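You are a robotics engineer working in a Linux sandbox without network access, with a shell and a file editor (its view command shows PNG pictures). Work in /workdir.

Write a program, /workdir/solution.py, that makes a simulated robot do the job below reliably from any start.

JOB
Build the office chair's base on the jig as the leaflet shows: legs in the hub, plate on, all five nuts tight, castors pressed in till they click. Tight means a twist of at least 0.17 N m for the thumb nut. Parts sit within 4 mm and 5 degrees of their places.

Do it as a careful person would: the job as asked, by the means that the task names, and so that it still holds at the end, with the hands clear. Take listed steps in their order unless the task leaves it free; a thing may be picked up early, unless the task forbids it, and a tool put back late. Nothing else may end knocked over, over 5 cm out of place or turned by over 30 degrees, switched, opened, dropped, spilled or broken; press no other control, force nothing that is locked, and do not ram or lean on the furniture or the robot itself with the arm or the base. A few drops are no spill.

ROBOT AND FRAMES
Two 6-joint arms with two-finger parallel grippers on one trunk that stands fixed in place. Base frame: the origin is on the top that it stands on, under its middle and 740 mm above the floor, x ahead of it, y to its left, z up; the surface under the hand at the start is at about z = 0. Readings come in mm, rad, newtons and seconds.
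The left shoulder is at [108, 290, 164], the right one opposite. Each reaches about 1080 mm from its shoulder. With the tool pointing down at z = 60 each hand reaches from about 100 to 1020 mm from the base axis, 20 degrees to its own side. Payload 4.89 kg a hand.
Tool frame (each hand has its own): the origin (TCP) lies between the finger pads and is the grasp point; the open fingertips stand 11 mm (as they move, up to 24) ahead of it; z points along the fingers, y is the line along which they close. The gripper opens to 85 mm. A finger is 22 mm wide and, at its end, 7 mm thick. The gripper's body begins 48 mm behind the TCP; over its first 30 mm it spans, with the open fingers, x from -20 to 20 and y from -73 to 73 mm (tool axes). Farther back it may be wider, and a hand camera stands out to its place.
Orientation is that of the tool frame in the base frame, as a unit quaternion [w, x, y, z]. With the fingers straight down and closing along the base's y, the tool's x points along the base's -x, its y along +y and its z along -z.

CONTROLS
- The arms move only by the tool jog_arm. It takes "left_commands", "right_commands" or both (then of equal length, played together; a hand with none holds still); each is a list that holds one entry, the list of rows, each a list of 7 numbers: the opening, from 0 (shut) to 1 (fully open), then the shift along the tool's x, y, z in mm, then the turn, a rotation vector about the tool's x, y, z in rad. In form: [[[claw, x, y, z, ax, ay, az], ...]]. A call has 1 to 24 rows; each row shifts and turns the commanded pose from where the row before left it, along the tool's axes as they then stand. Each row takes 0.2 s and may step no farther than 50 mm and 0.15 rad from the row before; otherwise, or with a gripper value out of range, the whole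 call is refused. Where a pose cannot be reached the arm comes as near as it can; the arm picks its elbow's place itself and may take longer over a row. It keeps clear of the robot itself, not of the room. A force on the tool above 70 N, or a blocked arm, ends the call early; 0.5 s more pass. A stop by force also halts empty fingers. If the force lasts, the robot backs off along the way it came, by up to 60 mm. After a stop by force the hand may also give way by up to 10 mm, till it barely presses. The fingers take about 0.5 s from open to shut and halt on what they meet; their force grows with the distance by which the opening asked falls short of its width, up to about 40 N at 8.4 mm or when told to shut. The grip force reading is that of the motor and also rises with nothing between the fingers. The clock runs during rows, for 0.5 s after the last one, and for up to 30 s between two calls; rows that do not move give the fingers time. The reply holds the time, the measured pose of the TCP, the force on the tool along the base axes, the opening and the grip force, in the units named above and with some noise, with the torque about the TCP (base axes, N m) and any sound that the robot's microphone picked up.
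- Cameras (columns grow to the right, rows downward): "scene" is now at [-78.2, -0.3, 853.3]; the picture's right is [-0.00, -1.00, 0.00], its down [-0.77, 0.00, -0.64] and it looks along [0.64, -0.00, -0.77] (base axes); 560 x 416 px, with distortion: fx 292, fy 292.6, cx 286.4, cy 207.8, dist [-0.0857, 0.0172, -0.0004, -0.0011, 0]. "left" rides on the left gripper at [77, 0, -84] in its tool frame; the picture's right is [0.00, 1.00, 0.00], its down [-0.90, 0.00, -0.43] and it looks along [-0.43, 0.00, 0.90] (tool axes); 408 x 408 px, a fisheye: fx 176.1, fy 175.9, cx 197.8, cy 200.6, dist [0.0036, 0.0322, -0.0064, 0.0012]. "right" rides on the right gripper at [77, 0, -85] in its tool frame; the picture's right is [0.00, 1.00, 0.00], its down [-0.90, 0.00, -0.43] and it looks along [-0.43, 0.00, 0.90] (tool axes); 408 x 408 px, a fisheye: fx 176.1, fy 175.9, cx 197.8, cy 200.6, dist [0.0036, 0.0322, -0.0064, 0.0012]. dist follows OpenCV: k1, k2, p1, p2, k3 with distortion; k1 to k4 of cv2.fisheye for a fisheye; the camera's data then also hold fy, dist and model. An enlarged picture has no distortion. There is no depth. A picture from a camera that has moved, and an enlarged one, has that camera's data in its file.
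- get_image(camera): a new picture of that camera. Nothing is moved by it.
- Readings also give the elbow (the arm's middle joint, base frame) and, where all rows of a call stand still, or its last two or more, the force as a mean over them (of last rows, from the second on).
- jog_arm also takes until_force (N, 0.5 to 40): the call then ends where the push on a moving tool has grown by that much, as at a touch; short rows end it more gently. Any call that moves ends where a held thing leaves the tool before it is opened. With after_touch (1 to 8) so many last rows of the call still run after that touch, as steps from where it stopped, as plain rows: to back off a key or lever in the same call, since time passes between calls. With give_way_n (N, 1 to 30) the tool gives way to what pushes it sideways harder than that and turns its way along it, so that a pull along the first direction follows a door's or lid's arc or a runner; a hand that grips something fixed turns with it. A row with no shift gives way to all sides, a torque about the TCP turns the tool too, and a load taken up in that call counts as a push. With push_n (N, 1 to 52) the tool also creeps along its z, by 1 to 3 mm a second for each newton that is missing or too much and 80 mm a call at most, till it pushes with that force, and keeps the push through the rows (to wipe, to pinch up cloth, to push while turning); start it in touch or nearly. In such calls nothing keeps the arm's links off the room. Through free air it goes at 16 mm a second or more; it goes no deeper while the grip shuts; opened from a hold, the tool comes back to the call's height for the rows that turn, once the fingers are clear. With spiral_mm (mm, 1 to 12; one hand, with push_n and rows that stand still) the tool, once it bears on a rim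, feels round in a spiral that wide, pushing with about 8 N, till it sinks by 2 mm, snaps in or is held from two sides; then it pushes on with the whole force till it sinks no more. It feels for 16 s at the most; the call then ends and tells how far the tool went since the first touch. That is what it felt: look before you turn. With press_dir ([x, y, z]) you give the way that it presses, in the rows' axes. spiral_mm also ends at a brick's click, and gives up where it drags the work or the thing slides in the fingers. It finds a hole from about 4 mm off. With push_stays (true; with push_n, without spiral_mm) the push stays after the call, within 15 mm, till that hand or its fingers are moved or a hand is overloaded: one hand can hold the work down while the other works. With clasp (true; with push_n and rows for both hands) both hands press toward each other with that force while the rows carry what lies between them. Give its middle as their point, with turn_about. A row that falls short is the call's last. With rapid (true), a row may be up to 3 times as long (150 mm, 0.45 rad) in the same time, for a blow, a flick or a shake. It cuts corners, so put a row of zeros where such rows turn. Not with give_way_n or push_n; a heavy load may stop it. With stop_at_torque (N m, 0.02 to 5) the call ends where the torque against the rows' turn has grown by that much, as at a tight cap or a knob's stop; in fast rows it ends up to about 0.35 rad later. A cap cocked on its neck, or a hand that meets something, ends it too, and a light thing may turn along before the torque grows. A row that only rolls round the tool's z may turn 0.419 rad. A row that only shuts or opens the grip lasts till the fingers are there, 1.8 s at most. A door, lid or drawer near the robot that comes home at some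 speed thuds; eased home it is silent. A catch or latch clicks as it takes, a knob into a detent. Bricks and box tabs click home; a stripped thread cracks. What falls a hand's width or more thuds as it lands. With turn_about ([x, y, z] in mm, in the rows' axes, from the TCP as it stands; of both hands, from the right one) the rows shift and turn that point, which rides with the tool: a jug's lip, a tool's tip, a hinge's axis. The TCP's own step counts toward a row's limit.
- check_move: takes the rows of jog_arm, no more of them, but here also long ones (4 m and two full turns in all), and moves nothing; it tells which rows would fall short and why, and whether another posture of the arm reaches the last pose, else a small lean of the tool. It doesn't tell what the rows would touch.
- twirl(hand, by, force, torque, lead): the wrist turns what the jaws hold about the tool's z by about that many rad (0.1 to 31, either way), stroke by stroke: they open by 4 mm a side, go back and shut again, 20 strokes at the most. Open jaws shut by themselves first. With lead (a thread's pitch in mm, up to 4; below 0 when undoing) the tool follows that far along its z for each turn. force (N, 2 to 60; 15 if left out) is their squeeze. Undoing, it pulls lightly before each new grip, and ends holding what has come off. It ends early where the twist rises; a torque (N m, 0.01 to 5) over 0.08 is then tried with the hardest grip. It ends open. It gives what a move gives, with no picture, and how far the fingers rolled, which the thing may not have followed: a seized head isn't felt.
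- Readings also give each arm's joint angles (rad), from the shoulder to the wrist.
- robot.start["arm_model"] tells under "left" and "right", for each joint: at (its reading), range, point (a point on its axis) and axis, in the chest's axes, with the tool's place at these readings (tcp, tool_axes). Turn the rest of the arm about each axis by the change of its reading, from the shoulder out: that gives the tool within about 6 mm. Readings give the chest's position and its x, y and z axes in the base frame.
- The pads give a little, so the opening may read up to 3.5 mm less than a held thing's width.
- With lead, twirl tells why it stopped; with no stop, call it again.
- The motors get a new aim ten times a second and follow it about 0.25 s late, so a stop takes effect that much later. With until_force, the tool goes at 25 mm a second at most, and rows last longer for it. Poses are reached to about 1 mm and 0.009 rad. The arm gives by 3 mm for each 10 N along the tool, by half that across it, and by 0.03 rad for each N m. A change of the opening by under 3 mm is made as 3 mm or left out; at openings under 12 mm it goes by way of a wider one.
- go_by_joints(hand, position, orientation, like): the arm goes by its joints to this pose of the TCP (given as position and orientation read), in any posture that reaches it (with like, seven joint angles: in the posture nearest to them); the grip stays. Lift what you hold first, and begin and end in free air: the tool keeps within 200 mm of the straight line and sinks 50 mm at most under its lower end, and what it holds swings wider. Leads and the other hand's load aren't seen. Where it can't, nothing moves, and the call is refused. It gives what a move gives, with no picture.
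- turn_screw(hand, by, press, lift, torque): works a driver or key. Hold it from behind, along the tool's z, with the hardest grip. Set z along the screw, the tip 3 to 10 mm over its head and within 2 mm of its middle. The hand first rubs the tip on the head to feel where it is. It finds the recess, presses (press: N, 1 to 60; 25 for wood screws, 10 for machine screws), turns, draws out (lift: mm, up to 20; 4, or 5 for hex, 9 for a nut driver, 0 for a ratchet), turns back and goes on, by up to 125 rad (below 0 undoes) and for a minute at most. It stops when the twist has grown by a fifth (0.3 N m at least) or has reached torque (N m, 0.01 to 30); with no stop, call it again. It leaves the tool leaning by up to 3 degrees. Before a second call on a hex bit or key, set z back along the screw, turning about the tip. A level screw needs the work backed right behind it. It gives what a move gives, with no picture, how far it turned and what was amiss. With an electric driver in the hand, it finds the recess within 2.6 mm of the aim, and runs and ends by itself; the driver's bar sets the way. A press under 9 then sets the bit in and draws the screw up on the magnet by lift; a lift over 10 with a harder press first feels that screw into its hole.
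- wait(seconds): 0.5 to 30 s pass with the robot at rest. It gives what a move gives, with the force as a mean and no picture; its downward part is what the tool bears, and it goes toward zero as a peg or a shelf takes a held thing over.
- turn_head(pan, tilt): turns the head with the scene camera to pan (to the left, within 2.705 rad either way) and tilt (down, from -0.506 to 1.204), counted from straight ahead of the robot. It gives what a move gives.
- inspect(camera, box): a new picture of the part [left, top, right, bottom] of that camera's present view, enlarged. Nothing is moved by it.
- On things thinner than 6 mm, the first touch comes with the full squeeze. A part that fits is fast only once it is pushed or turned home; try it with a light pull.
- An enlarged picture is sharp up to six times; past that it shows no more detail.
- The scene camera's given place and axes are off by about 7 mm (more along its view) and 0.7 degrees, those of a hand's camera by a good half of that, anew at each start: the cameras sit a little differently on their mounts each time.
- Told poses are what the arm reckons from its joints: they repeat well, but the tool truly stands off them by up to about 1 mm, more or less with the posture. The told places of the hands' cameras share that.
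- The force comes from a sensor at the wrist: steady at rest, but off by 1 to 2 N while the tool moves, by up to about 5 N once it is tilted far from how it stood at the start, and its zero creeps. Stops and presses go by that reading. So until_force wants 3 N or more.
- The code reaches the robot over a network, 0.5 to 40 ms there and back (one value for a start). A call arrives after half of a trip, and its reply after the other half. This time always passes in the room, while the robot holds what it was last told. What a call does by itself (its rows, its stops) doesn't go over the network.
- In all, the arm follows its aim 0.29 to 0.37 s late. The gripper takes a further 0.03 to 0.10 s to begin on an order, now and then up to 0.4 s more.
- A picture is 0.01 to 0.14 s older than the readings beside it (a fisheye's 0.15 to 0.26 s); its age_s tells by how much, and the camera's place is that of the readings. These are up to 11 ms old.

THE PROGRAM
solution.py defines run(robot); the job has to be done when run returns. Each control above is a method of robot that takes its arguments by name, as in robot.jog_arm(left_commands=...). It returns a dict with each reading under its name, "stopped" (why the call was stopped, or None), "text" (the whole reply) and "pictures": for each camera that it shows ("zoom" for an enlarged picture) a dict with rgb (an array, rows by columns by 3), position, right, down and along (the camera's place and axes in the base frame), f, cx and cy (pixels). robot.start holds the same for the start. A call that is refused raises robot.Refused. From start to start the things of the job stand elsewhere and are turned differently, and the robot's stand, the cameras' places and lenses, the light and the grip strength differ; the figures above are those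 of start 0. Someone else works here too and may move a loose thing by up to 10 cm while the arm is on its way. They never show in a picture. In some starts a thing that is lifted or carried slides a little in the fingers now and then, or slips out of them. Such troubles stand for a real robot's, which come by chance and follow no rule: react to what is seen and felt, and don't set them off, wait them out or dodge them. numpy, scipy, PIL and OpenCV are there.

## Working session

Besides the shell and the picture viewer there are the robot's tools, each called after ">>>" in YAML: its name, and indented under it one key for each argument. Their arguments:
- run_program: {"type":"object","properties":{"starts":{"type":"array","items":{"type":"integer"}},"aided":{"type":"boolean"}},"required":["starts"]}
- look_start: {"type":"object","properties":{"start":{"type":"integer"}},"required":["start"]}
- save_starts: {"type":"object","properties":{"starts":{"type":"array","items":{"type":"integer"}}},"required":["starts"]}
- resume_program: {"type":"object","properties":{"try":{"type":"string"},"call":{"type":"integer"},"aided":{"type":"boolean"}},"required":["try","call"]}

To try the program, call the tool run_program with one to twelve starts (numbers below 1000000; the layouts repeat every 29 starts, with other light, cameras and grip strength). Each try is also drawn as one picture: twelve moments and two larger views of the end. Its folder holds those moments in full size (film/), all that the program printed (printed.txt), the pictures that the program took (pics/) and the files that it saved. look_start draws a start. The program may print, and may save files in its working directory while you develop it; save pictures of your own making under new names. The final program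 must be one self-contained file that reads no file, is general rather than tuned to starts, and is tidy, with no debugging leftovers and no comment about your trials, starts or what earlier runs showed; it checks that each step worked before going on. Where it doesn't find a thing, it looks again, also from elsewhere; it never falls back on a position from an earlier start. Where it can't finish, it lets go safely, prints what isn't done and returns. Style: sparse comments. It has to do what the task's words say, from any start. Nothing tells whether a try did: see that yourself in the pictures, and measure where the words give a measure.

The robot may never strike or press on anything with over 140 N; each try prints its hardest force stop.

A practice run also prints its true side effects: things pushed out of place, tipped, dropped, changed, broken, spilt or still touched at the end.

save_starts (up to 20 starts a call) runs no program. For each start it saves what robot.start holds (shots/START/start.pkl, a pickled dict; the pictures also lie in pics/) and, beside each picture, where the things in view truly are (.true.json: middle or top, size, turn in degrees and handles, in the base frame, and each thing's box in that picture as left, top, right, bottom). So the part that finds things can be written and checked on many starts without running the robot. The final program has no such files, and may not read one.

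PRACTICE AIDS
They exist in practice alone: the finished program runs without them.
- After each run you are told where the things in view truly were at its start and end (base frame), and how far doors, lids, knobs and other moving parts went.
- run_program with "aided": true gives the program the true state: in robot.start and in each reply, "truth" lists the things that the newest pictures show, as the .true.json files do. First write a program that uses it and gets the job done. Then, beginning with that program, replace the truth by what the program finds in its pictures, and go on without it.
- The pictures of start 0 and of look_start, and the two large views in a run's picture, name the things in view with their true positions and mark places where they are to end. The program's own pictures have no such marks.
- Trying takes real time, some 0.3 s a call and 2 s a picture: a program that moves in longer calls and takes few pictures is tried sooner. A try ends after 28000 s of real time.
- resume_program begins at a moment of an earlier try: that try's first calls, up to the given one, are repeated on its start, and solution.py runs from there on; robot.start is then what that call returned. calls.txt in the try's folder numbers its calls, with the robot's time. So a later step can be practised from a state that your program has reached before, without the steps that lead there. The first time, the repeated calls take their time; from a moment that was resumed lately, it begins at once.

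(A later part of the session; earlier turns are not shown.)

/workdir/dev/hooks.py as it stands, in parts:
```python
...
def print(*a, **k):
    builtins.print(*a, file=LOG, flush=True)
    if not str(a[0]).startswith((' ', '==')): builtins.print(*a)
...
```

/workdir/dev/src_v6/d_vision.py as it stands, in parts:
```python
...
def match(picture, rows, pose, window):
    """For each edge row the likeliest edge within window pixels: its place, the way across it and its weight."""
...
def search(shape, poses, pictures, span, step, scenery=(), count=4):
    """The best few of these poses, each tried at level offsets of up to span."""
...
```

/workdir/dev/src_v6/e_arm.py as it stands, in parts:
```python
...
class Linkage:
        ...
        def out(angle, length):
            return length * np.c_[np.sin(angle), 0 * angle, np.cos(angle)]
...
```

```bash
cd /workdir; for s in 4 8 17 10; do echo "--- $s"; grep -B9 -A8 "did not close well" runs/039_start$s/log.txt | cut -c1-230; done; cat /tmp/mc.txt
```

```text
--- 4
    tighten nut [309] [ 0.2 -0.1 -0.3  0.2  0.2 -7.7] 0.95 24 | est-true [-0.5  0.1 -0.2] yaw -159.0 tilt 0
    tighten nut [309] [-0.1 -0.2 -1.7 -0.2  0.1  3.3] 0.52 2 | est-true [-0.7  0.  -1.6] yaw -159.0 tilt 0
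    tighten nut [309] [ 0.2 -0.2 -0.3  0.2 -0.1  7. ] 0.95 23 | est-true [-0.5  0.1 -0.2] yaw -159.0 tilt 0
== thumb nut 4 call 309 t=1008.8 real 1056 missing [0, 0, 0, 0]
    study nut [312, 314] [-0.2 -0.9  0.3 -1.8 -2.9  0.8] 0.78 34 | est-true [-1.   0.8 -0.5] yaw -106.0 tilt 0
    recognise thumb nut [312, 314] -> [960.3 275.1  -0. ] ypr [140.9   0.1  -2.4] 0.78 34 | est-true [-1.   0.8 -0.5] yaw -106.0 tilt 0 0.7s
  take #314 left thumb nut at [960.  274.8  10.5] cost 1.0 w 24 g [ 6.9  2.8 35.4] ypr [ 22.5  20.  180. ] to seat [697.2  49.4  70.3] ypr [108.   0.   0.]
    glance nut [317] [ 0.1 -0.   0.1  0.6  0.3  0.6] 0.73 16 | est-true [-0.9  0.7 -0.4] yaw -106.0 tilt 0
    grip #319 w=0.0 F=[0.2, -0.7, 0.4] T=[0.13, 0.07, 0.02]
thumb nut 4: the fingers did not close well on the thumb nut
  look_at #321 [947.2 293.7   0. ] 300
    recognise thumb nut [324] -> [869.6 242.3   0.2] ypr [-127.6   -0.5   -1. ] 0.94 24 | est-true [-1.2  0.2 -0.3] yaw -105.0 tilt 0 0.3s
    study nut [328, 330] [-0.1  0.8 -0.1 -2.1  2.2  0. ] 0.80 36 | est-true [-1.3  1.1 -0.4] yaw -105.0 tilt 0
    recognise thumb nut [328, 330] -> [869.6 242.6  -0.5] ypr [97.5 -0.5  0.8] 0.81 37 | est-true [-1.2  0.5 -1. ] yaw -105.0 tilt 0 0.7s
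  take #330 left thumb nut at [869.8 242.5  10. ] cost 0.1 w 24 g [-0.  -0.  31.7] ypr [ 67.5   0.  180. ] to seat [697.2  49.4  70.3] ypr [-177.    0.    0.]
    glance nut [332] [ 0.4  0.1  0.2 -0.1  0.1  0.1] 0.86 20 | est-true [-0.8  0.6 -0.8] yaw -105.0 tilt 0
    grip #334 w=24.4 F=[-0.4, -0.5, 1.2] T=[0.12, -0.06, 0.01]
   -> width 24.4
--- 8
    #214 t=460.9 jog_arm {'until_force': 5} p=[664.7, -54.3, 87.2] F=[-0.6, -0.5, -1.5] w=55.9 g=38.2 ['stopped in row 8 (left hand): TOUCH']
   -> depth [ 0.1  0.2  1.2  0.  -0.3 -0. ]
    glance plate [217] [ 0.1 -0.1 -0.7  0.2  0.2  0. ] 0.93 94 | est-true [0.3 0.3 0. ] yaw -126.0 tilt 0
== thumb nut 1 call 217 t=464.0 real 606 missing [0, 0, 0, 0]
    study nut [221, 223] [ 0.4  0.5 -1.   2.4  0.7 -0.3] 0.73 28 | est-true [ 0.5  0.9 -0.6] yaw -67.0 tilt 0
    recognise thumb nut [221, 223] -> [687.4 377.1  -0.3] ypr [-45.4   1.4   0.8] 0.74 30 | est-true [ 0.5  0.8 -0.8] yaw -67.0 tilt 0 1.7s
  take #223 left thumb nut at [687.5 376.8  10.2] cost 0.1 w 24 g [ 0.  -0.  31.7] ypr [-22.5   0.  180. ] to seat [711.6 -21.2  70.3] ypr [35.9  0.   0. ]
    glance nut [225] [-0.1 -0.5 -0.2 -0.   0.  -0. ] 0.87 22 | est-true [ 0.4  0.4 -1. ] yaw -67.0 tilt 0
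    grip #227 w=0.0 F=[0.6, -0.5, 0.8] T=[0.05, 0.07, 0.03]
thumb nut 1: the fingers did not close well on the thumb nut
  look_at #229 [687.4 375.5   0. ] 300
    recognise thumb nut [232] -> [627.3 358.7   0.6] ypr [135.3   1.2  -0.6] 0.94 25 | est-true [1.1 0.8 0.1] yaw -67.0 tilt 0 0.7s
    study nut [235, 237] [-0.5 -0.4 -0.6  2.4 -0.1 -0. ] 0.74 30 | est-true [ 0.5  0.4 -0.5] yaw -67.0 tilt 0
    recognise thumb nut [235, 237] -> [626.3 357.3   0.5] ypr [-134.5   -3.5    2.2] 0.75 30 | est-true [ 0.5 -0.  -0. ] yaw -67.0 tilt 0 0.7s
  take #237 left thumb nut at [626.5 358.   11. ] cost 0.1 w 24 g [-0.  -0.  31.7] ypr [-157.5    0.  -180. ] to seat [711.6 -21.2  70.3] ypr [35.9  0.   0. ]
    glance nut [240] [ 0.4  0.3 -0.3 -0.2  0.2  0.2] 0.85 21 | est-true [ 0.9  0.3 -0.3] yaw -67.0 tilt 0
    grip #242 w=24.3 F=[0.1, -0.5, 0.4] T=[0.05, 0.02, 0.02]
   -> width 24.3
--- 17
    tighten nut [432] [-0.2  0.  -0.4  0.4 -0.1 12.8] 0.85 16 | est-true [-0.4 -0.1 -0.8] yaw -40.0 tilt 0
    tighten nut [432] [-0.2  0.1 -0.3  0.5  0.  -1. ] 0.92 22 | est-true [-0.5 -0.1 -0.7] yaw -40.0 tilt 0
    tighten nut [432] [ -0.1   0.   -0.3   0.4   0.1 -14.4] 0.75 11 | est-true [-0.4 -0.1 -0.7] yaw -40.0 tilt 0
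== thumb nut 3 call 432 t=1149.8 real 1185 missing [0, 0, 0, 0]
    study nut [435, 437] [-3.8  0.5 -0.   2.2  0.6 -0.3] 0.46 0 | est-true [-1.2  0.2 -1.2] yaw -77.0 tilt 0
    recognise thumb nut [435, 437] -> [956.  400.6  -1.1] ypr [-144.5   -1.6    3. ] 0.76 30 | est-true [-1.1 -0.8 -1.6] yaw -77.0 tilt 0 0.7s
  take #437 left thumb nut at [955.9 401.2   9.4] cost 0.4 w 24 g [-0.  -0.  31.7] ypr [-112.5    0.  -180. ] to seat [761.2  11.1  70.3] ypr [39.1  0.   0. ]
    glance nut [439] [ 0.3 -0.   0.1 -0.1  0.1 -0.1] 0.89 22 | est-true [-0.8 -0.9 -1.6] yaw -77.0 tilt 0
    grip #441 w=0.0 F=[1.0, 0.1, 0.1] T=[-0.01, 0.13, -0.03]
thumb nut 3: the fingers did not close well on the thumb nut
  look_at #443 [955. 405.   0.] 300
    recognise thumb nut [446] -> [969.8 323.5   0.3] ypr [35.2 -0.6 -1. ] 0.94 24 | est-true [-0.4 -0.4 -0.2] yaw -77.0 tilt 0 0.4s
    study nut [450, 452] [-0.4 -0.5 -0.2 -2.3  4.4 -0. ] 0.80 36 | est-true [-1.7 -0.3 -1.1] yaw 164.0 tilt 0
    recognise thumb nut [450, 452] -> [535.7 246.9  -0.5] ypr [50.2  1.4  3.4] 0.81 37 | est-true [-1.7 -0.3 -1. ] yaw 164.0 tilt 0 0.8s
  take #452 left thumb nut at [536.3 246.7  10. ] cost 0.9 w 24 g [ 2.8  6.9 35.4] ypr [-112.5  -20.  -180. ] to seat [761.2  11.1  70.3] ypr [54.1  0.   0. ]
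    glance nut [456] [-0.1 -0.   0.  -0.1 -0.1  0.5] 0.74 13 | est-true [-1.8 -0.3 -1. ] yaw 164.0 tilt 0
    grip #458 w=24.4 F=[1.3, 0.3, 0.4] T=[0.0, 0.22, -0.07]
   -> width 24.4
--- 10
    #194 t=410.6 jog_arm {'until_force': 5} p=[699.4, -60.7, 61.7] F=[1.2, 0.5, -1.6] w=47.2 g=48.9 ['stopped in row 19 (right hand): TOUCH']
   -> depth [-0.9  0.5 -1.5 -0.1 -0.  -0.2]
    glance leg [197] [-0.2  0.1  0.5 -0.1 -0.1  0.2] 0.85 89 | est-true [-0.8  0.4  1. ] yaw -72.0 tilt 0
== clamp plate call 197 t=413.8 real 587 missing [0, 0, 0, 0]
    study plate [201, 203] [-0.1 -1.5 -0.4  0.2  0.4  0.2] 0.99 237 | est-true [-0.8 -0.2 -0.3] yaw 143.0 tilt 0
    recognise clamp plate [201, 203] -> [825.2 598.8   0.2] ypr [53.2  0.2 -0.1] 0.99 237 | est-true [-0.8 -0.2 -0.3] yaw 143.0 tilt 0 1.4s
  take #203 left clamp plate at [825.2 598.8   8.7] cost 11.5 w 55 g [ 5.6 17.1 26.2] ypr [-108.  -48. -180.] to seat [664.9  44.7  62. ] ypr [-0.1  0.   0. ]
    glance plate [207] [ 0.3  0.1  0.  -0.  -0.2  0. ] 0.96 104 | est-true [-0.5 -0.1 -0.3] yaw 143.0 tilt 0
    grip #209 w=0.0 F=[-3.6, 3.9, 7.8] T=[-0.17, -0.3, 0.13]
clamp plate: the fingers did not close well on the clamp plate
  look_at #211 [793.1 643.6   0. ] 300
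    study plate [217, 219] [0.1 0.3 0.2 2.5 0.6 0.5] 0.08 -161 | est-true [-17.6  23.4   3.7] yaw 143.0 tilt 0
    recognise clamp plate [217, 219] -> [842.  576.6   0.2] ypr [53.   0.1  0.4] 0.99 226 | est-true [-1.  -0.4 -0.3] yaw 143.0 tilt 0 2.1s
  make_room #219 cost inf
  slide_leaflet #219 
  take #219 left leaflet at [310.2 116.7 131.6] 
    grip #223 w=2.8 F=[-1.6, -0.1, 0.5] T=[-0.1, -0.04, 0.12]
   -> width 2.8
{'leg': 90, 'clamp plate': 180, 'thumb nut': 240, 'castor': 366, 'leaflet': 54}
ok  12 4 [  -1. -257.] z11 (0.87, 0, 0.49) yaw 19 Rth3  0s
BAD 14 4 [-151.  -82.] z23 (0.87, 0, 0.49) yaw 22  thumb nut 5: there is no way to take a thumb nut to its seat 0s
ok  2 4 [ -33. -127.] z23 (0.87, 0, 0.49) yaw 7 Rth3  0s
ok  14 4 [ -5. -40.] z76 (0.87, 0, 0.49) yaw 73 Lth2  0s
ok  9 4 [-116. -421.] z10 (0, 0, -1) yaw 71 Rth20>table Rth4  8s
ok  10 4 [-163. -216.] z12 (1, 0, 0) yaw -72 Rth12>table Rth4  5s
ok  15 4 [-87. 541.] z10 (0, 0, 1) yaw 144 Lth0  1s
ok  3 4 [-79. 256.] z12 (1, 0, 0) yaw -139 Lth14  5s
BAD 3 4 [120. 371.] z11 (0.87, 0, 0.49) yaw 55  thumb nut 5: there is no way to take a thumb nut to its seat 0s
ok  6 4 [-67.  64.] z76 (0.87, 0, 0.49) yaw 173 Lth2  0s
ok  6 4 [ 236. -207.] z11 (0.87, 0, 0.49) yaw -4 Rth9  4s
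BAD 10 4 [-209. -114.] z22 (0, 0, -1) yaw -154  thumb nut 5: there is no way to take a thumb nut to its seat 0s
ok  3 4 [-219.   33.] z23 (0.87, 0, 0.49) yaw 93 Lth2  0s
ok  9 4 [-205.  225.] z12 (1, 0, 0) yaw 100 Lth12>table Lth4  5s
ok  4 4 [-21. -54.] z76 (0.87, 0, 0.49) yaw -120 Rth2  0s
ok  13 4 [113.  60.] z22 (0, 0, 1) yaw 18 Lth0  0s
ok  17 4 [ 214. -181.] z10 (0, 0, -1) yaw -48 Rth39>table Rth20>table Rth4  11s
ok  13 4 [155. 529.] z12 (1, 0, 0) yaw 135 Lth4  0s
ok  15 4 [ 142. -138.] z23 (0.87, 0, 0.49) yaw -46 Rth3  0s
ok  1 4 [  10. -221.] z23 (0.87, 0, 0.49) yaw 178 Rth4  0s
ok  13 4 [-36. -49.] z76 (0, 0, 1) yaw -60 Lth0  1s
ok  15 4 [  81. -121.] z22 (0, 0, 1) yaw -97 Rth6  0s
ok  12 4 [ -82. -218.] z11 (0.87, 0, 0.49) yaw 89 Rth3  0s
ok  6 4 [-189.  588.] z11 (0.87, 0, 0.49) yaw -91 Lth2  0s
ok  17 4 [281. -68.] z10 (0, 0, 1) yaw -112 LEAF0,80[l1] Rth3  2s
```

```bash
cd /workdir/dev; cat nutlog.py; for s in 12 17; do echo "--- $s"; python3 nutlog.py ../runs/039_start$s/log.txt | cut -c1-260 | head -90; done
```

```text
import re,sys
for l in open(sys.argv[1]):
    m=re.search(r"p=\[(.*?)\] F=\[(.*?)\]",l)
    if 'weigh' in l: print('w',m.group(1).replace(',',''),'F',m.group(2).split(', ')[2],end=' | ')
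    elif "'push_n': 6" in l: print('PUSH',m.group(1).replace(',',''),'F',m.group(2).replace(',',''),end=' | ')
    elif "until_force': 3" in l: print('\n    touch',m.group(1).replace(',',''),end=' | ')
    elif re.search('OFFSET|^[a-z=]|hover|  take|tighten #',l) or 'fitted' in l and float(l.split(']')[2].split()[0])>.62: print('\n'+l[:125].rstrip(),end='')
--- 12

== finding the jig call 0 t=0.0 real 0 missing [5, 1, 5, 5]
== leg 1 call 91 t=184.2 real 382 missing [0, 0, 0, 0]
  take #97 left castor at [745.6 160.   24.4] cost 3.6 w 53.5 g [18.1 -8.5 32.9] ypr [164.8   9.7  87.4] to table [748.9 314.
    fitted castor [104] [-1.1 -0.5  0.3  0.3  0.4 -0.2] 0.84 81 | est-true [-0.9 -1.4  1.8] yaw 0.0 tilt 89
  take #113 right leg at [ 520.2 -506.    17.6] cost 0.1 w 47.3 g [112.   0.   1.] ypr [180.   0. 180.] to seat [ 715.2 -105.
    fitted leg [122] [ 0.5  0.2 -0.1  0.1 -0.2 -0.1] 0.83 46 | est-true [ 0.3 -0.3  1.5] yaw 72.0 tilt 0
    hover hub [122] [-0.1 -0.3 -0.2  0.  -0.   0. ] 0.91 79
== leg 2 call 127 t=268.3 real 462 missing [0, 0, 0, 0]
  take #133 right leg at [ 839.8 -506.2   17.5] cost 0.1 w 47.3 g [112.   0.   1.] ypr [180.   0. 180.] to seat [ 715.2 -105.
    fitted leg [142] [ 0.1  0.2 -0.6  0.  -0.6  0.1] 0.86 49 | est-true [-0.8  0.2  0.2] yaw 145.0 tilt 0
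    hover hub [142] [ 0.  -0.  -0.1  0.   0.  -0. ] 0.79 58
== leg 3 call 147 t=309.6 real 506 missing [0, 0, 0, 0]
  take #152 right leg at [ 599.9 -506.1   17.8] cost 0.1 w 47.3 g [112.   0.   1.] ypr [180.   0. 180.] to seat [ 715.2 -105.
    fitted leg [161] [-0.1  0.1 -0.2  0.  -0.4  0.2] 0.84 48 | est-true [ 0.3 -0.3  0.2] yaw 0.0 tilt 1
    hover hub [161] [-0.2  0.  -0.1  0.  -0.  -0.1] 0.84 68
== leg 4 call 166 t=350.2 real 553 missing [0, 0, 0, 0]
  take #172 right leg at [ 759.9 -506.1   17.6] cost 1.3 w 47.3 g [112.   0.   1.] ypr [180.   0. 180.] to seat [ 715.2 -105.
    fitted leg [180] [-0.  -0.5 -0.3 -0.1  0.2 -0. ] 0.92 57 | est-true [ 0.4 -0.3  1.1] yaw -144.0 tilt 0
    hover hub [180] [-0.  -0.2 -0.1 -0.   0.  -0.1] 0.81 63
== leg 5 call 185 t=392.1 real 592 missing [0, 0, 0, 0]
  take #190 right leg at [ 679.7 -506.    17.7] cost 0.1 w 47.3 g [112.   0.   1.] ypr [180.   0. 180.] to seat [ 715.2 -105.
    fitted leg [201] [ 0.3 -0.5 -0.1 -0.2 -0.1 -0.2] 0.91 55 | est-true [-0.2  0.3  1. ] yaw -72.0 tilt 0
    hover hub [201] [-0.1  0.1 -0.1 -0.  -0.  -0.1] 0.78 57
== clamp plate call 206 t=437.7 real 632 missing [0, 0, 0, 0]
  take #213 left clamp plate at [839.9 464.1   9.4] cost 0.2 w 55 g [-0.  -0.  24.8] ypr [-162.    0. -180.] to seat [ 715.2
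    fitted plate [223] [ 0.8 -0.5 -0.1  0.   0.3 -0. ] 0.95 87 | est-true [ 0.3 -0.3  0.8] yaw -126.0 tilt 0
    hover hub [223] [ 0.3  3.6  0.  -0.   0.   0. ] 0.85 -1
== thumb nut 1 call 228 t=481.3 real 673 missing [0, 0, 0, 0]
  take #233 left thumb nut at [490.2 378.7  10.3] cost 0.1 w 24 g [-0.  -0.  31.7] ypr [-157.5    0.  -180. ] to seat [761.6
    fitted nut [241] [ 0.7 -0.1  0.2  0.2 -0.2  0.3] 0.78 13 | est-true [ 0.6 -0.5 -0.2] yaw 15.0 tilt 2
    fitted nut [241] [ 0.6 -0.3  0.3 -0.4 -0.5 10.6] 0.78 8 | est-true [ 0.5 -0.7 -0.1] yaw 15.0 tilt 2
    fitted nut [241] [  0.7  -0.1   0.2   0.2  -0.1 -12.9] 0.89 11 | est-true [ 0.6 -0.5 -0.2] yaw 15.0 tilt 2
    hover plate [241] [ 0.1  0.6  0.   0.   0.  -0.2] 0.91 23 | est-true [ 0.3  0.3 -0.5] yaw -126.0 tilt 0w 761.6 -71.1 107.9 F 0.4 | 
    touch 761.3 -71.1 101.5 | PUSH 761.7 -70.9 101.2 F -1.1 0.4 5.8 | w 761.7 -71.0 101.2 F -8.2 | 
  tighten #251
== thumb nut 2 call 260 t=659.5 real 814 missing [0, 0, 0, 0]
  take #266 left thumb nut at [619.7 380.   10. ] cost 0.2 w 24 g [ 0.  -0.  31.7] ypr [ 157.5    0.  -180. ] to seat [ 657.9
    fitted nut [274] [-0.2 -0.4  0.2 -0.1 -0.2  0.6] 0.69 9 | est-true [-0.7 -0.9 -0.6] yaw 98.0 tilt 2
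    fitted nut [274] [-0.  -0.3  0.3 -0.4 -0.1 10.7] 0.74 6 | est-true [-0.4 -0.8 -0.5] yaw 98.0 tilt 2
    fitted nut [274] [ 0.1 -0.4  0.3  0.6 -0.6 -8.8] 0.69 5 | est-true [-0.3 -0.9 -0.5] yaw 98.0 tilt 2
    hover plate [274] [-0.5 -0.3  0.   0.  -0.   0.1] 0.85 22 | est-true [-0.3 -0.6 -0.5] yaw -126.0 tilt 0w 658.5 -105.2 107.9 F -0.1 | 
    touch 658.6 -105.2 102.6 | PUSH 658.6 -105.5 102.1 F -2.2 0.9 6.3 | w 658.3 -105.6 106.3 F -0.2 | w 659.6 -104.9 108.0 F 0.2 | 
    touch 660.1 -104.9 103.0 | PUSH 660.6 -104.5 102.9 F 0.0 1.3 5.4 | w 660.2 -104.8 106.9 F -0.4 | w 659.1 -102.4 108.0 F -0.3 | 
    touch 659.1 -102.5 103.2 | PUSH 659.2 -102.5 102.3 F 2.3 -0.7 4.0 | w 658.7 -102.4 106.8 F -0.1 | w 656.2 -103.2 107.6 F 0.3 | 
    touch 656.3 -103.3 102.8 | PUSH 657.4 -103.2 102.7 F 1.6 0.5 5.4 | w 656.2 -103.0 106.4 F -0.3 | w 655.3 -105.6 108.4 F -0.1 | 
    touch 655.2 -105.8 102.9 | PUSH 655.9 -105.2 103.0 F 0.6 2.8 5.9 | w 654.9 -105.9 107.3 F -0.2 | w 656.7 -106.8 107.5 F -0.3 | 
    touch 656.7 -106.9 102.9 | PUSH 657.2 -106.7 102.6 F -1.0 1.0 6.1 | w 657.1 -106.7 106.5 F 0.0 | w 657.7 -107.8 107.8 F 0.4 | 
    touch 658.2 -107.8 102.6 | PUSH 658.6 -107.9 102.2 F -1.0 0.8 6.3 | w 658.4 -107.8 106.5 F 0.1 | w 662.8 -105.2 107.8 F -0.2 | 
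    touch 662.6 -105.2 103.1 | PUSH 663.0 -104.9 103.1 F 1.9 0.4 5.3 | w 662.6 -105.2 106.7 F -0.4 | w 661.6 -102.0 107.8 F -0.2 | 
    touch 661.7 -102.1 103.1 | PUSH 662.1 -102.3 101.7 F 1.8 0.0 4.0 | w 661.2 -102.3 106.0 F -0.7 | w 659.5 -99.9 108.5 F -0.1 | 
    touch 659.6 -100.0 102.0 | PUSH 660.9 -100.6 102.1 F 4.5 -0.6 5.3 | w 659.2 -100.4 105.7 F -0.5 | w 655.9 -100.1 108.3 F -0.1 | 
    touch 655.9 -100.2 102.5 | PUSH 657.7 -100.0 102.7 F 1.6 1.0 5.6 | w 655.8 -99.6 107.0 F -0.1 | w 653.8 -102.8 108.1 F -0.1 | 
    touch 653.6 -103.0 103.0 | PUSH 654.3 -102.2 103.1 F 1.1 0.6 6.1 | w 653.8 -103.0 106.9 F -0.2 | w 652.7 -104.6 107.8 F -0.3 | 
    touch 652.8 -104.7 103.1 | PUSH 653.2 -104.2 103.0 F -1.2 1.2 6.5 | w 652.6 -104.9 107.2 F -0.1 | w 653.1 -107.9 107.5 F 0.2 | 
    touch 653.2 -108.1 103.1 | PUSH 653.8 -107.9 103.1 F -1.5 1.2 6.2 | w 653.8 -108.0 106.6 F -0.1 | w 655.6 -110.2 108.1 F -0.2 | 
    touch 655.7 -110.1 103.1 | PUSH 656.0 -110.5 102.9 F -1.3 0.8 6.2 | w 655.8 -110.4 106.8 F 0.2 | w 659.0 -109.6 107.9 F -0.2 | 
    touch 658.8 -109.7 102.3 | PUSH 659.2 -109.9 101.9 F -1.4 0.7 6.0 | w 659.0 -109.8 106.2 F -0.2 | w 661.7 -108.1 107.9 F 0.0 | 
    touch 661.3 -108.1 101.5 | PUSH 662.0 -108.7 101.3 F -1.1 0.0 4.0 | w 661.8 -108.7 105.8 F -0.2 | 
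thumb nut 2: the thumb nut does not catch the thread
  take #391 right thumb nut at [ 672.2 -102.5   77.4] cost 28.1 w 24 g [ 0.   0.  -6.7] ypr [-112.5    0.    -0. ] to table [
    fitted nut [400] [-1.7  0.3 -0.5 -0.1  0.2  1.6] 0.65 10 | est-true [-1.8  0.4  3.1] yaw -52.0 tilt 178
    fitted nut [400] [-1.9  0.4 -0.5 -0.   0.6  8.9] 0.65 5 | est-true [-1.9  0.5  3.1] yaw -52.0 tilt 178
    fitted nut [400] [-2.   0.2 -0.5 -0.4 -0.3 -6.5] 0.70 10 | est-true [-2.   0.3  3.1] yaw -52.0 tilt 178
  take #409 left thumb nut at [664.9 298.3   9.9] cost 0.3 w 24 g [-0.  -0.  31.7] ypr [-157.5    0.  -180. ] to seat [ 657.9
    fitted nut [417] [-0.1 -0.5 -0.3 -0.4 -0.1  1. ] 0.93 18 | est-true [-0.2 -1.1 -1.2] yaw 23.0 tilt 3
    fitted nut [417] [-0.  -0.4 -0.2 -0.3 -0.1 13.7] 0.88 10 | est-true [-0.1 -1.  -1.1] yaw 23.0 tilt 3
    fitted nut [417] [ -0.   -0.5  -0.2  -0.7   0.  -12.7] 0.95 13 | est-true [-0.1 -1.1 -1.2] yaw 23.0 tilt 3
    hover plate [417] [-0.3 -0.4  0.   0.  -0.   0.1] 0.89 24 | est-true [-0.1 -0.7 -0.5] yaw -126.0 tilt 0w 658.2 -104.4 107.9 F 0.6 | 
    touch 658.0 -105.1 102.2 | PUSH 658.4 -105.1 101.9 F -1.6 0.9 7.1 | w 658.4 -105.1 101.9 F -11.3 | 
  tighten #427
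== thumb nut 3 call 436 t=1100.1 real 1166 missing [0, 0, 0, 0]
  take #442 left thumb nut at [428.4 140.5  10.1] cost 0.9 w 24 g [ 6.9  2.8 35.4] ypr [ 22.5  20.  180. ] to seat [ 761.5 -1
    fitted nut [451] [ 0.1 -0.6  0.3  0.1  0.4  0.5] 0.72 12 | est-true [-0.4 -0.8 -0.5] yaw -58.0 tilt 5
    fitted nut [451] [ 0.3 -0.7  0.2  1.7  1.6  7.1] 0.71 9 | est-true [-0.2 -0.8 -0.6] yaw -58.0 tilt 5
    fitted nut [451] [ 0.3 -0.6  0.3 -2.1 -0.  -8.6] 0.70 7 | est-true [-0.3 -0.8 -0.5] yaw -58.0 tilt 5
    hover plate [451] [ 0.2 -0.8  0.   0.   0.   0.1] 0.96 31 | est-true [ 0.4 -1.1 -0.5] yaw -126.0 tilt 0w 757.6 -132.7 111.7 F -0.4 | 
    touch 757.2 -132.9 106.4 | PUSH 759.3 -133.2 106.1 F -3.9 -1.1 5.4 | w 759.4 -133.3 106.1 F -4.0 | 
  tighten #461
== thumb nut 4 call 471 t=1290.2 real 1317 missing [0, 0, 0, 0]
  take #478 left thumb nut at [910.8 242.3  10.9] cost 0.1 w 24 g [-0.  -0.  31.7] ypr [-112.5    0.  -180. ] to seat [697.5
    fitted nut [487] [-0.3 -1.2 -0.4 -0.1  0.5  0.3] 0.89 16 | est-true [-0.9 -1.7 -1.4] yaw 70.0 tilt 4
    fitted nut [487] [-0.3 -1.3 -0.5 -0.2  0.5 13.6] 0.93 10 | est-true [-1.  -1.8 -1.5] yaw 70.0 tilt 4
    fitted nut [487] [ -0.3  -1.1  -0.3  -0.1   0.4 -14.1] 0.94 11 | est-true [-0.9 -1.6 -1.3] yaw 70.0 tilt 4
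    hover plate [487] [-0.5 -0.7  0.1 -0.   0.  -0.1] 0.81 21 | est-true [-0.3 -1.  -0.4] yaw -126.0 tilt 0w 697.5 -49.4 108.8 F 0.4 | 
    touch 697.4 -49.9 104.1 | PUSH 697.6 -50.5 101.5 F -1.6 1.0 6.3 | w 697.6 -50.5 101.6 F -11.5 | 
  tighten #497
== thumb nut 5 call 507 t=1490.9 real 1470 missing [0, 0, 0, 0]
  take #513 right thumb nut at [ 637.2 -400.3   10.6] cost 28.5 w 24 g [-0.   0.  -6.7] ypr [112.5  -0.    0. ] to table [ 53
    fitted nut [521] [ 0.2  0.1 -0.1  0.2 -0.2  1.6] 0.69 14 | est-true [-0.1  0.3  0.5] yaw -67.0 tilt 177
--- 17

== finding the jig call 0 t=0.0 real 0 missing [5, 1, 5, 5]
== leg 1 call 79 t=158.4 real 314 missing [0, 0, 0, 0]
  take #86 left leg at [ 518.9 -355.9   18.2] cost 1.6 w 47.3 g [116.1   0.    0.3] ypr [180. -20. 180.] to seat [714.8  44.7
    fitted leg [95] [-0.2  0.4 -0.4  0.1 -0.3 -0. ] 0.91 33 | est-true [0.2 0.3 2.9] yaw 72.0 tilt 1
    hover hub [95] [-0.4  0.   0.1 -0.   0.  -0.1] 0.98 103
== leg 2 call 100 t=212.3 real 373 missing [0, 0, 0, 0]
  take #106 right leg at [ 599.6 -356.    17.8] cost 0.1 w 47.3 g [112.   0.   1.] ypr [180.   0. 180.] to seat [714.8  44.7
    fitted leg [115] [-0.1 -0.4  0.3 -0.  -0.9 -0.2] 0.92 57 | est-true [-0.7  0.3  1.1] yaw 144.0 tilt 0
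    hover hub [115] [ 0.3 -0.3 -0.   0.   0.  -0. ] 0.89 78
    fitted leg [119] [ 1.9 -0.4  1.9  0.1  0.1 -0.7] 0.92 48 | est-true [-0.7 -0.7  0.8] yaw 143.0 tilt 0
== leg 3 call 122 t=276.2 real 441 missing [0, 0, 0, 0]
  take #128 left leaflet at [341.3  -2.9 131.5]
  take #150 right leg at [ 679.4 -356.    17.9] cost 0.1 w 47.3 g [112.   0.   1.] ypr [180.   0. 180.] to seat [714.8  44.7
    fitted leg [159] [-0.4  0.3  0.3 -0.3 -0.2  0.1] 0.90 55 | est-true [-0.6  0.8  1.7] yaw 0.0 tilt 0
    hover hub [159] [-0.3  0.2 -0.   0.  -0.  -0.1] 0.95 87
== leg 4 call 164 t=377.6 real 542 missing [0, 0, 0, 0]
  take #170 right leg at [ 759.7 -355.8   17.6] cost 2.1 w 47.3 g [112.   0.   1.] ypr [  0.   0. 180.] to seat [714.8  44.7
    fitted leg [178] [-0.9 -0.1  1.3  0.4  0.4 -0.1] 0.81 31 | est-true [-0.3  0.   1. ] yaw -144.0 tilt 0
    hover hub [178] [-0.8  0.1  0.  -0.  -0.   0. ] 0.59 12
== leg 5 call 183 t=417.9 real 585 missing [0, 0, 0, 0]
  take #188 right leg at [ 839.5 -356.1   17.4] cost 0.1 w 47.3 g [112.   0.   1.] ypr [180.   0. 180.] to seat [714.8  44.7
    fitted leg [196] [-0.4  0.   0.6  0.1 -0.7 -0.3] 0.86 48 | est-true [ 0.  -0.4  1.7] yaw -72.0 tilt 0
    hover hub [196] [-0.2  0.  -0.  -0.  -0.  -0. ] 0.91 80
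== clamp plate call 201 t=456.6 real 623 missing [0, 0, 0, 0]
  take #201 left leaflet at [338.4 160.6 131.5]
  take #223 left clamp plate at [872.6 539.    8.5] cost 0.3 w 55 g [-0.   0.  24.8] ypr [180.   0. 180.] to seat [714.8  44.
    fitted plate [232] [ 0.1 -0.1 -0.2  0.2 -0.4  0. ] 0.93 91 | est-true [-0.4  0.2  0.4] yaw 90.0 tilt 0
    hover hub [232] [ 0.1 -0.3 -0.   0.  -0.  -0. ] 0.71 4
== thumb nut 1 call 237 t=535.4 real 685 missing [0, 0, 0, 0]
  take #243 left thumb nut at [923.8 404.9  10.3] cost 0.2 w 24 g [ 0.  -0.  31.7] ypr [112.5   0.  180. ] to seat [761.1  78
    fitted nut [252] [-0.8  0.  -1.1  0.6 -0.9  1.8] 0.80 8 | est-true [-0.5 -0.3 -1. ] yaw -90.0 tilt 4
    fitted nut [252] [-0.8  0.1 -1.   0.5 -0.3 11.4] 0.78 3 | est-true [-0.5 -0.3 -0.9] yaw -90.0 tilt 4
    fitted nut [252] [-1.1  0.1 -0.8  0.  -0.4 -9.4] 0.69 3 | est-true [-0.8 -0.3 -0.7] yaw -90.0 tilt 4
    hover plate [252] [ 0.7 -0.4  0.   0.   0.  -0.1] 0.91 23 | est-true [-0.5 -0.6 -0.5] yaw 90.0 tilt 0w 763.5 79.1 109.0 F -0.1 | 
    touch 763.0 78.5 104.4 | PUSH 762.9 78.1 103.7 F -1.7 0.3 5.7 | w 762.9 77.9 107.5 F -0.5 | w 764.9 79.0 109.4 F -0.5 | 
    touch 765.3 79.0 104.5 | PUSH 765.5 78.8 104.3 F 1.0 1.2 5.6 | w 765.3 78.8 108.4 F -0.3 | w 763.3 80.4 109.0 F -0.2 | 
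    touch 764.3 80.4 104.4 | PUSH 764.5 80.1 103.6 F 2.7 -0.5 3.5 | w 763.5 80.3 107.9 F -0.5 | w 761.6 80.5 109.4 F -0.2 | 
    touch 761.8 80.5 103.9 | PUSH 763.0 80.3 104.0 F 3.1 -0.5 5.3 | w 761.7 80.6 107.5 F -0.4 | w 760.3 78.0 109.1 F -0.2 | 
    touch 760.3 78.0 104.3 | PUSH 760.5 78.3 104.3 F 1.1 0.3 5.3 | w 759.6 77.8 107.6 F -0.2 | w 761.7 76.1 109.6 F -0.4 | 
    touch 761.8 76.2 104.1 | PUSH 762.2 76.2 103.8 F 1.9 0.0 5.4 | w 761.6 75.2 107.6 F -0.1 | w 763.3 76.6 109.1 F -0.3 | 
    touch 763.8 76.3 104.2 | PUSH 764.0 76.1 103.3 F 1.4 -0.5 5.8 | w 764.0 76.1 107.3 F -0.5 | w 767.5 78.9 109.5 F -0.4 | 
    touch 767.6 79.0 103.0 | PUSH 768.1 78.0 102.9 F 0.1 -1.8 6.4 | w 767.4 78.2 106.2 F -0.2 | w 766.5 81.3 109.7 F -0.5 | 
    touch 766.9 81.1 102.9 | PUSH 767.3 80.8 102.9 F 1.7 -1.6 5.4 | w 766.6 80.9 106.5 F 0.0 | w 764.6 83.3 109.1 F -0.3 | 
    touch 764.7 83.3 102.9 | PUSH 764.9 82.9 103.0 F 0.1 0.4 7.9 | w 764.2 83.0 106.4 F -0.6 | w 761.5 83.1 108.6 F -0.4 | 
    touch 760.7 83.1 103.2 | PUSH 761.4 83.3 103.2 F 1.8 0.0 5.5 | w 761.0 83.2 107.0 F -0.4 | w 758.8 81.1 109.1 F -0.5 | 
    touch 758.5 81.0 103.2 | PUSH 759.6 80.8 103.1 F 1.4 0.8 4.8 | w 758.9 81.1 106.9 F -0.4 | w 757.6 78.2 109.4 F -0.1 | 
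    touch 757.5 78.2 103.3 | PUSH 757.9 77.4 103.5 F 1.1 0.4 5.4 | w 757.1 77.6 106.8 F -0.2 | w 758.8 75.6 109.2 F -0.5 | 
    touch 759.2 75.8 103.2 | PUSH 759.2 75.3 103.2 F -0.2 0.4 6.2 | w 758.9 75.6 106.5 F -0.1 | w 761.0 73.3 109.3 F -0.2 | 
    touch 761.2 73.3 103.3 | PUSH 761.0 73.3 103.2 F 1.1 -0.1 5.7 | w 760.9 73.4 106.9 F -0.2 | w 763.9 73.2 109.2 F 0.0 | 
    touch 764.2 73.3 103.1 | PUSH 764.7 73.0 103.0 F -0.3 -0.1 6.2 | w 763.8 73.0 107.0 F -0.2 | w 766.6 75.3 108.7 F -0.3 | 
    touch 766.8 75.3 103.0 | PUSH 767.2 75.0 103.0 F 0.1 -0.5 6.2 | w 766.5 75.3 106.5 F -0.4 | 
thumb nut 1: the thumb nut does not catch the thread
  take #370 left thumb nut at [685.6 581.6  10.9] cost 0.1 w 24 g [ 0.  -0.  31.7] ypr [-67.5   0.  180. ] to seat [761.1  78
    fitted nut [379] [-0.5 -0.2 -0.8 -0.3  0.2  1.8] 0.67 6 | est-true [-0.9  0.  -0.9] yaw -61.0 tilt 6
    hover plate [379] [-0.5 -0.2  0.1 -0.   0.  -0. ] 0.78 29 | est-true [-1.7 -0.4 -0.4] yaw 90.0 tilt 0w 761.8 77.9 109.0 F 0.2 | 
    touch 761.3 78.0 102.6 | PUSH 761.3 78.0 102.5 F -1.1 0.4 5.7 | w 761.3 78.0 102.6 F -11.7 | 
  tighten #389
== thumb nut 2 call 399 t=961.4 real 1037 missing [0, 0, 0, 0]
  take #405 left thumb nut at [665.2 307.8  10.7] cost 0.0 w 24 g [ 0.  -0.  31.7] ypr [-67.5   0.  180. ] to seat [657.5  44
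    fitted nut [412] [-0.2 -0.3 -0.5  0.3 -0.3 -1.1] 0.80 13 | est-true [-0.5 -0.6 -0.1] yaw 142.0 tilt 1
    fitted nut [412] [-0.2 -0.2 -0.4  0.4 -0.2 10.3] 0.74 6 | est-true [-0.5 -0.5  0. ] yaw 142.0 tilt 1
    fitted nut [412] [ -0.   -0.3  -0.5  -0.    1.  -12.6] 0.82 7 | est-true [-0.4 -0.5 -0.1] yaw 142.0 tilt 1
    hover plate [412] [ 0.7 -0.8  0.1 -0.  -0.   0.3] 0.75 18 | est-true [-0.5 -1.  -0.4] yaw 90.0 tilt 0w 658.0 44.0 108.3 F 0.0 | 
    touch 658.0 44.3 103.8 | PUSH 658.2 44.4 102.0 F -0.6 4.1 4.6 | w 658.2 44.3 102.0 F -8.7 | 
  tighten #422
== thumb nut 3 call 432 t=1149.8 real 1185 missing [0, 0, 0, 0]
  take #437 left thumb nut at [955.9 401.2   9.4] cost 0.4 w 24 g [-0.  -0.  31.7] ypr [-112.5    0.  -180. ] to seat [761.2
thumb nut 3: the fingers did not close well on the thumb nut
  take #452 left thumb nut at [536.3 246.7  10. ] cost 0.9 w 24 g [ 2.8  6.9 35.4] ypr [-112.5  -20.  -180. ] to seat [761.2
    fitted nut [462] [-0.3 -0.   0.7 -0.3 -0.2  0.7] 0.93 14 | est-true [-0.4  0.3 -0.2] yaw 167.0 tilt 3
    fitted nut [462] [-0.1  0.1  0.3 -1.3 -1.5 -7.9] 0.79 8 | est-true [-0.2  0.4 -0.6] yaw 167.0 tilt 3
    hover plate [462] [-0.2  0.8 -0.  -0.   0.  -0. ] 0.98 21 | est-true [-1.4  0.5 -0.5] yaw 90.0 tilt 0w 757.0 18.0 111.1 F -0.4 | 
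    touch 757.0 18.1 104.9 | PUSH 759.6 18.2 104.8 F 3.0 -1.2 4.7 | w 759.6 18.2 104.8 F -9.6 | 
  tighten #472
== thumb nut 4 call 481 t=1366.2 real 1358 missing [0, 0, 0, 0]
  take #487 left thumb nut at [969.2 324.1  10. ] cost 1.0 w 24 g [-6.9 -2.8 35.4] ypr [ 22.5 -20.  180. ] to seat [697.   99
    fitted nut [495] [-0.5  0.1  0.6  0.1  0.1  0.5] 0.89 15 | est-true [-0.9 -0.  -0.8] yaw 131.0 tilt 1
    fitted nut [495] [ -0.6   0.    0.5   2.7   0.4 -12.1] 0.87 5 | est-true [-1.  -0.1 -0.8] yaw 131.0 tilt 1
    hover plate [495] [ 0.5 -0.7  0.  -0.  -0.   0. ] 0.97 23 | est-true [-0.7 -1.  -0.5] yaw 90.0 tilt 0w 702.9 92.3 112.1 F -0.7 | 
    touch 702.3 93.0 104.9 | PUSH 700.2 91.7 104.7 F -1.4 -0.9 6.3 | w 700.2 91.8 104.7 F -11.0 | 
  tighten #505
== thumb nut 5 call 515 t=1562.8 real 1512 missing [0, 0, 0, 0]
  take #520 left thumb nut at [877.  338.4  10.6] cost 1.6 w 24 g [-0.  -0.  31.7] ypr [-157.5    0.  -180. ] to seat [697.1
    fitted nut [528] [-0.6  0.4 -0.5  0.9  0.2 -0. ] 0.78 12 | est-true [-0.6 -1.  -0.3] yaw 5.0 tilt 3
    fitted nut [528] [-0.6  0.5 -0.4 -0.3 -0.3 10.1] 0.77 9 | est-true [-0.6 -0.9 -0.2] yaw 5.0 tilt 3
    fitted nut [528] [ -0.5   0.5  -0.4   1.   -0.1 -12.3] 0.73 4 | est-true [-0.5 -0.9 -0.2] yaw 5.0 tilt 3
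    hover plate [528] [ 0.2 -0.8  0.   0.  -0.   0. ] 0.84 20 | est-true [-1.  -1.1 -0.5] yaw 90.0 tilt 0w 698.7 -11.3 108.5 F -0.2 | 
    touch 697.6 -10.6 102.5 | PUSH 697.3 -11.2 102.1 F -4.7 1.3 6.0 | w 697.3 -11.2 102.1 F -8.7 | 
  tighten #538
```

```bash
cd /workdir; for s in 12 17; do echo "--- $s"; grep -B3 -A14 "does not catch" runs/039_start$s/log.txt | cut -c1-230; done; tail -7 /tmp/mc.txt; grep -c "does not catch" runs/03[0-9]_start*/log.txt | grep -v ":0"
```

```text
--- 12
    #373 t=846.0 jog_arm {'until_force': 3} p=[661.3, -108.1, 101.5] F=[0.0, -0.4, 0.9] w=24.3 g=51.2 ['stopped in row 10 (left hand): TOUCH']
    #374 t=848.0 jog_arm {'push_n': 6} p=[662.0, -108.7, 101.3] F=[-1.1, 0.0, 4.0] w=24.3 g=50.6 []
    weigh #376 p=[661.8, -108.7, 105.8] F=[-0.1, 0.5, -0.2]
thumb nut 2: the thumb nut does not catch the thread
  lay_down #377 
    #378 t=854.0 jog_arm {'until_force': 4} p=[661.6, -108.4, 102.0] F=[-0.3, 0.2, 0.7] w=24.3 g=50.3 ['stopped in row 10 (left hand): TOUCH']
  look_at #380 [ 661.5 -108.1    0. ] 300
    study nut [389, 391] [ 0.2  0.3 -3.7 -0.3  6.7  7.4] 0.20 -30 | est-true [-11.5  -6.4   1.3] yaw -39.0 tilt 180
    recognise thumb nut [389, 391] -> [ 672.5 -102.3   87.9] ypr [  73.9    1.5 -178.9] 0.78 53 | est-true [-0.8 -0.5  1.4] yaw -39.0 tilt 180 0.8s
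  take #391 right thumb nut at [ 672.2 -102.5   77.4] cost 28.1 w 24 g [ 0.   0.  -6.7] ypr [-112.5    0.    -0. ] to table [ 635.5 -399.6   21. ] ypr [ 60.   0. 180.]
    glance nut [394] [ 0.2  0.1  0.1 -0.1  0.3  0.4] 0.72 21 | est-true [-0.6 -0.4  1.5] yaw -39.0 tilt 180
    grip #396 w=24.3 F=[0.4, 0.3, 0.3] T=[-0.02, 0.04, 0.02]
   -> width 24.3
  set_down #397 
    fitted nut [400] [-1.7  0.3 -0.5 -0.1  0.2  1.6] 0.65 10 | est-true [-1.8  0.4  3.1] yaw -52.0 tilt 178
    fitted nut [400] [-1.9  0.4 -0.5 -0.   0.6  8.9] 0.65 5 | est-true [-1.9  0.5  3.1] yaw -52.0 tilt 178
    fitted nut [400] [-2.   0.2 -0.5 -0.4 -0.3 -6.5] 0.70 10 | est-true [-2.   0.3  3.1] yaw -52.0 tilt 178
    #401 t=907.6 jog_arm {'until_force': 4} p=[637.4, -399.8, 31.5] F=[0.1, -0.2, 0.1] w=24.3 g=50.8 ['stopped in row 11 (right hand): TOUCH']
--- 17
    #351 t=733.3 jog_arm {'until_force': 3} p=[766.8, 75.3, 103.0] F=[0.7, -0.2, 0.7] w=22.8 g=50.8 ['stopped in row 10 (left hand): TOUCH']
    #352 t=735.4 jog_arm {'push_n': 6} p=[767.2, 75.0, 103.0] F=[0.1, -0.5, 6.2] w=22.8 g=50.6 []
    weigh #354 p=[766.5, 75.3, 106.5] F=[0.7, -0.1, -0.4]
thumb nut 1: the thumb nut does not catch the thread
  lay_down #355 
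    #360 t=752.6 jog_arm {'until_force': 4} p=[960.4, 402.0, 32.1] F=[1.1, -0.1, 1.0] w=22.8 g=51.2 ['stopped in row 15 (left hand): TOUCH']
  look_at #362 [960.3 403.    0. ] 300
    study nut [368, 370] [-0.2 -1.   0.6  4.6  1.1  0.7] 0.78 34 | est-true [-0.4 -1.4 -0.1] yaw 4.0 tilt 0
    recognise thumb nut [368, 370] -> [686.2 581.1   0.2] ypr [117.3   4.3   0. ] 0.77 32 | est-true [-0.2 -1.2 -0.3] yaw 4.0 tilt 0 0.8s
  take #370 left thumb nut at [685.6 581.6  10.9] cost 0.1 w 24 g [ 0.  -0.  31.7] ypr [-67.5   0.  180. ] to seat [761.1  78.5  70.3] ypr [96.1  0.   0. ]
    glance nut [372] [-0.3  0.5 -0.3 -0.2 -0.  -0.2] 0.80 17 | est-true [-0.7 -0.8 -0.4] yaw 4.0 tilt 0
    grip #374 w=24.4 F=[0.7, 0.2, 0.5] T=[0.01, 0.13, -0.03]
   -> width 24.4
  start_thread #375 
    fitted nut [379] [-0.5 -0.2 -0.8 -0.3  0.2  1.8] 0.67 6 | est-true [-0.9  0.  -0.9] yaw -61.0 tilt 6
    fitted nut [379] [ 0.   0.1 -0.  -0.2  0.2  1.5] 0.53 3 | est-true [-0.4  0.3 -0.1] yaw -61.0 tilt 6
    fitted nut [379] [-0.4 -0.2 -0.6 -0.2 -0.3 -8.5] 0.62 2 | est-true [-0.8 -0.  -0.7] yaw -61.0 tilt 6
    hover plate [379] [-0.5 -0.2  0.1 -0.   0.  -0. ] 0.78 29 | est-true [-1.7 -0.4 -0.4] yaw 90.0 tilt 0
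ok  17 4 [281. -68.] z10 (0, 0, 1) yaw -112 LEAF0,80[l1] Rth3  2s
ok  7 4 [-154. -368.] z10 (0, 0, -1) yaw -63 Rth29>table Rth20>table Rth4  13s
ok  17 4 [ -88. -389.] z10 (0, 0, 1) yaw 0 Rth0  1s
ok  10 4 [ 87. 103.] z22 (0, 0, 1) yaw -7 Lth1  0s
ok  17 4 [ -12. -112.] z23 (0.87, 0, 0.49) yaw -135 Rth20>table Rth4  6s
ok  5 4 [-25. 165.] z23 (0.87, 0, 0.49) yaw 174 Rth3  0s
3 of 30
runs/032_start14/log.txt:2
runs/034_start14/log.txt:1
runs/039_start12/log.txt:1
runs/039_start17/log.txt:1
```

```bash
cd /workdir/dev; cat s5.py; cat > /tmp/b.py <<'E'
import re,glob,sys
for f in sorted(glob.glob('/workdir/runs/03[3-9]_start*/log.txt')):
    n=None; out=[]
    for l in open(f):
        if 'start_thread' in l:
            if n is not None: out.append(f'{n}X')
            n=0; last=''
        elif n is not None and 'fitted nut' in l: last=re.search(r'tilt (\d+)',l); last=last and last.group(1)
        elif n is not None and "'push_n': 6" in l: n+=1
        elif n is not None and 'tighten #' in l: out.append(f'{n}(t{last})'); n=None
        elif n is not None and re.match('[a-z]',l): out.append(f'{n}X(t{last})'); n=None
    if out: print(f.split('/')[-2],' '.join(out))
E
python3 /tmp/b.py
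```

```text
import re,glob,sys,numpy as np
np.set_printoptions(precision=2,suppress=True,linewidth=200)
R={}
for f in sorted(glob.glob(f'../runs/{sys.argv[1]}_*/log.txt')):
    for l in open(f):
        m=re.match(r'\s+recognise (.*?) \[([\d, ]+)\] -> \[(.*?)\] ypr \[(.*?)\] (\S+) (\S+) (?:\| est-true \[(.*?)\])?',l)
        if m:
            k,p,pos,ypr,sh,ev,err=m.groups(); e=np.linalg.norm(np.array(err.split(),float)) if err else 999
            R.setdefault((k,len(p.split(',')),'real' if e<12 else 'off' if e<45 else 'phantom'),[]).append((float(sh),float(ev)))
for k in sorted(R):
    v=np.array(R[k]); print(k,len(v),'share',np.percentile(v[:,0],[0,2,5,10,25,50,75,90,100]),'ev',np.percentile(v[:,1].clip(-99),[0,5,25,50,75,100]))
034_start14 17X(t) 1(t) 1(t)
039_start10 1(t3) 2(t5) 1(t2) 1(t2) 1(t1)
039_start11 1(t2) 1(t3) 1(t2) 1(t3) 1(t2)
039_start12 1(t2) 17X(t2) 1(t3) 1(t5) 1(t4) 0X(t1) 1(t3)
039_start13 1(t2) 1(t2) 1(t2) 1(t2)
039_start15 1(t0) 1(t3) 1(t5) 1(t4) 1(t1)
039_start17 17X(t4) 1(t6) 1(t1) 1(t3) 1(t1) 1(t3)
039_start2 1(t2) 1(t2) 1(t3) 1(t1) 1(t2)
039_start4 1(t2) 1(t3) 1(t3) 1(t1) 1(t3)
039_start5 1(t4) 1(t4) 1(t3) 1(t4) 1(t4)
039_start7 1(t1) 1(t2) 1(t3) 4(t4) 1(t2)
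039_start8 1(t4) 1(t2) 1(t2) 1(t4) 1(t4)
039_start9 1(t3) 1(t3) 1(t3) 1(t2) 1(t1)
```

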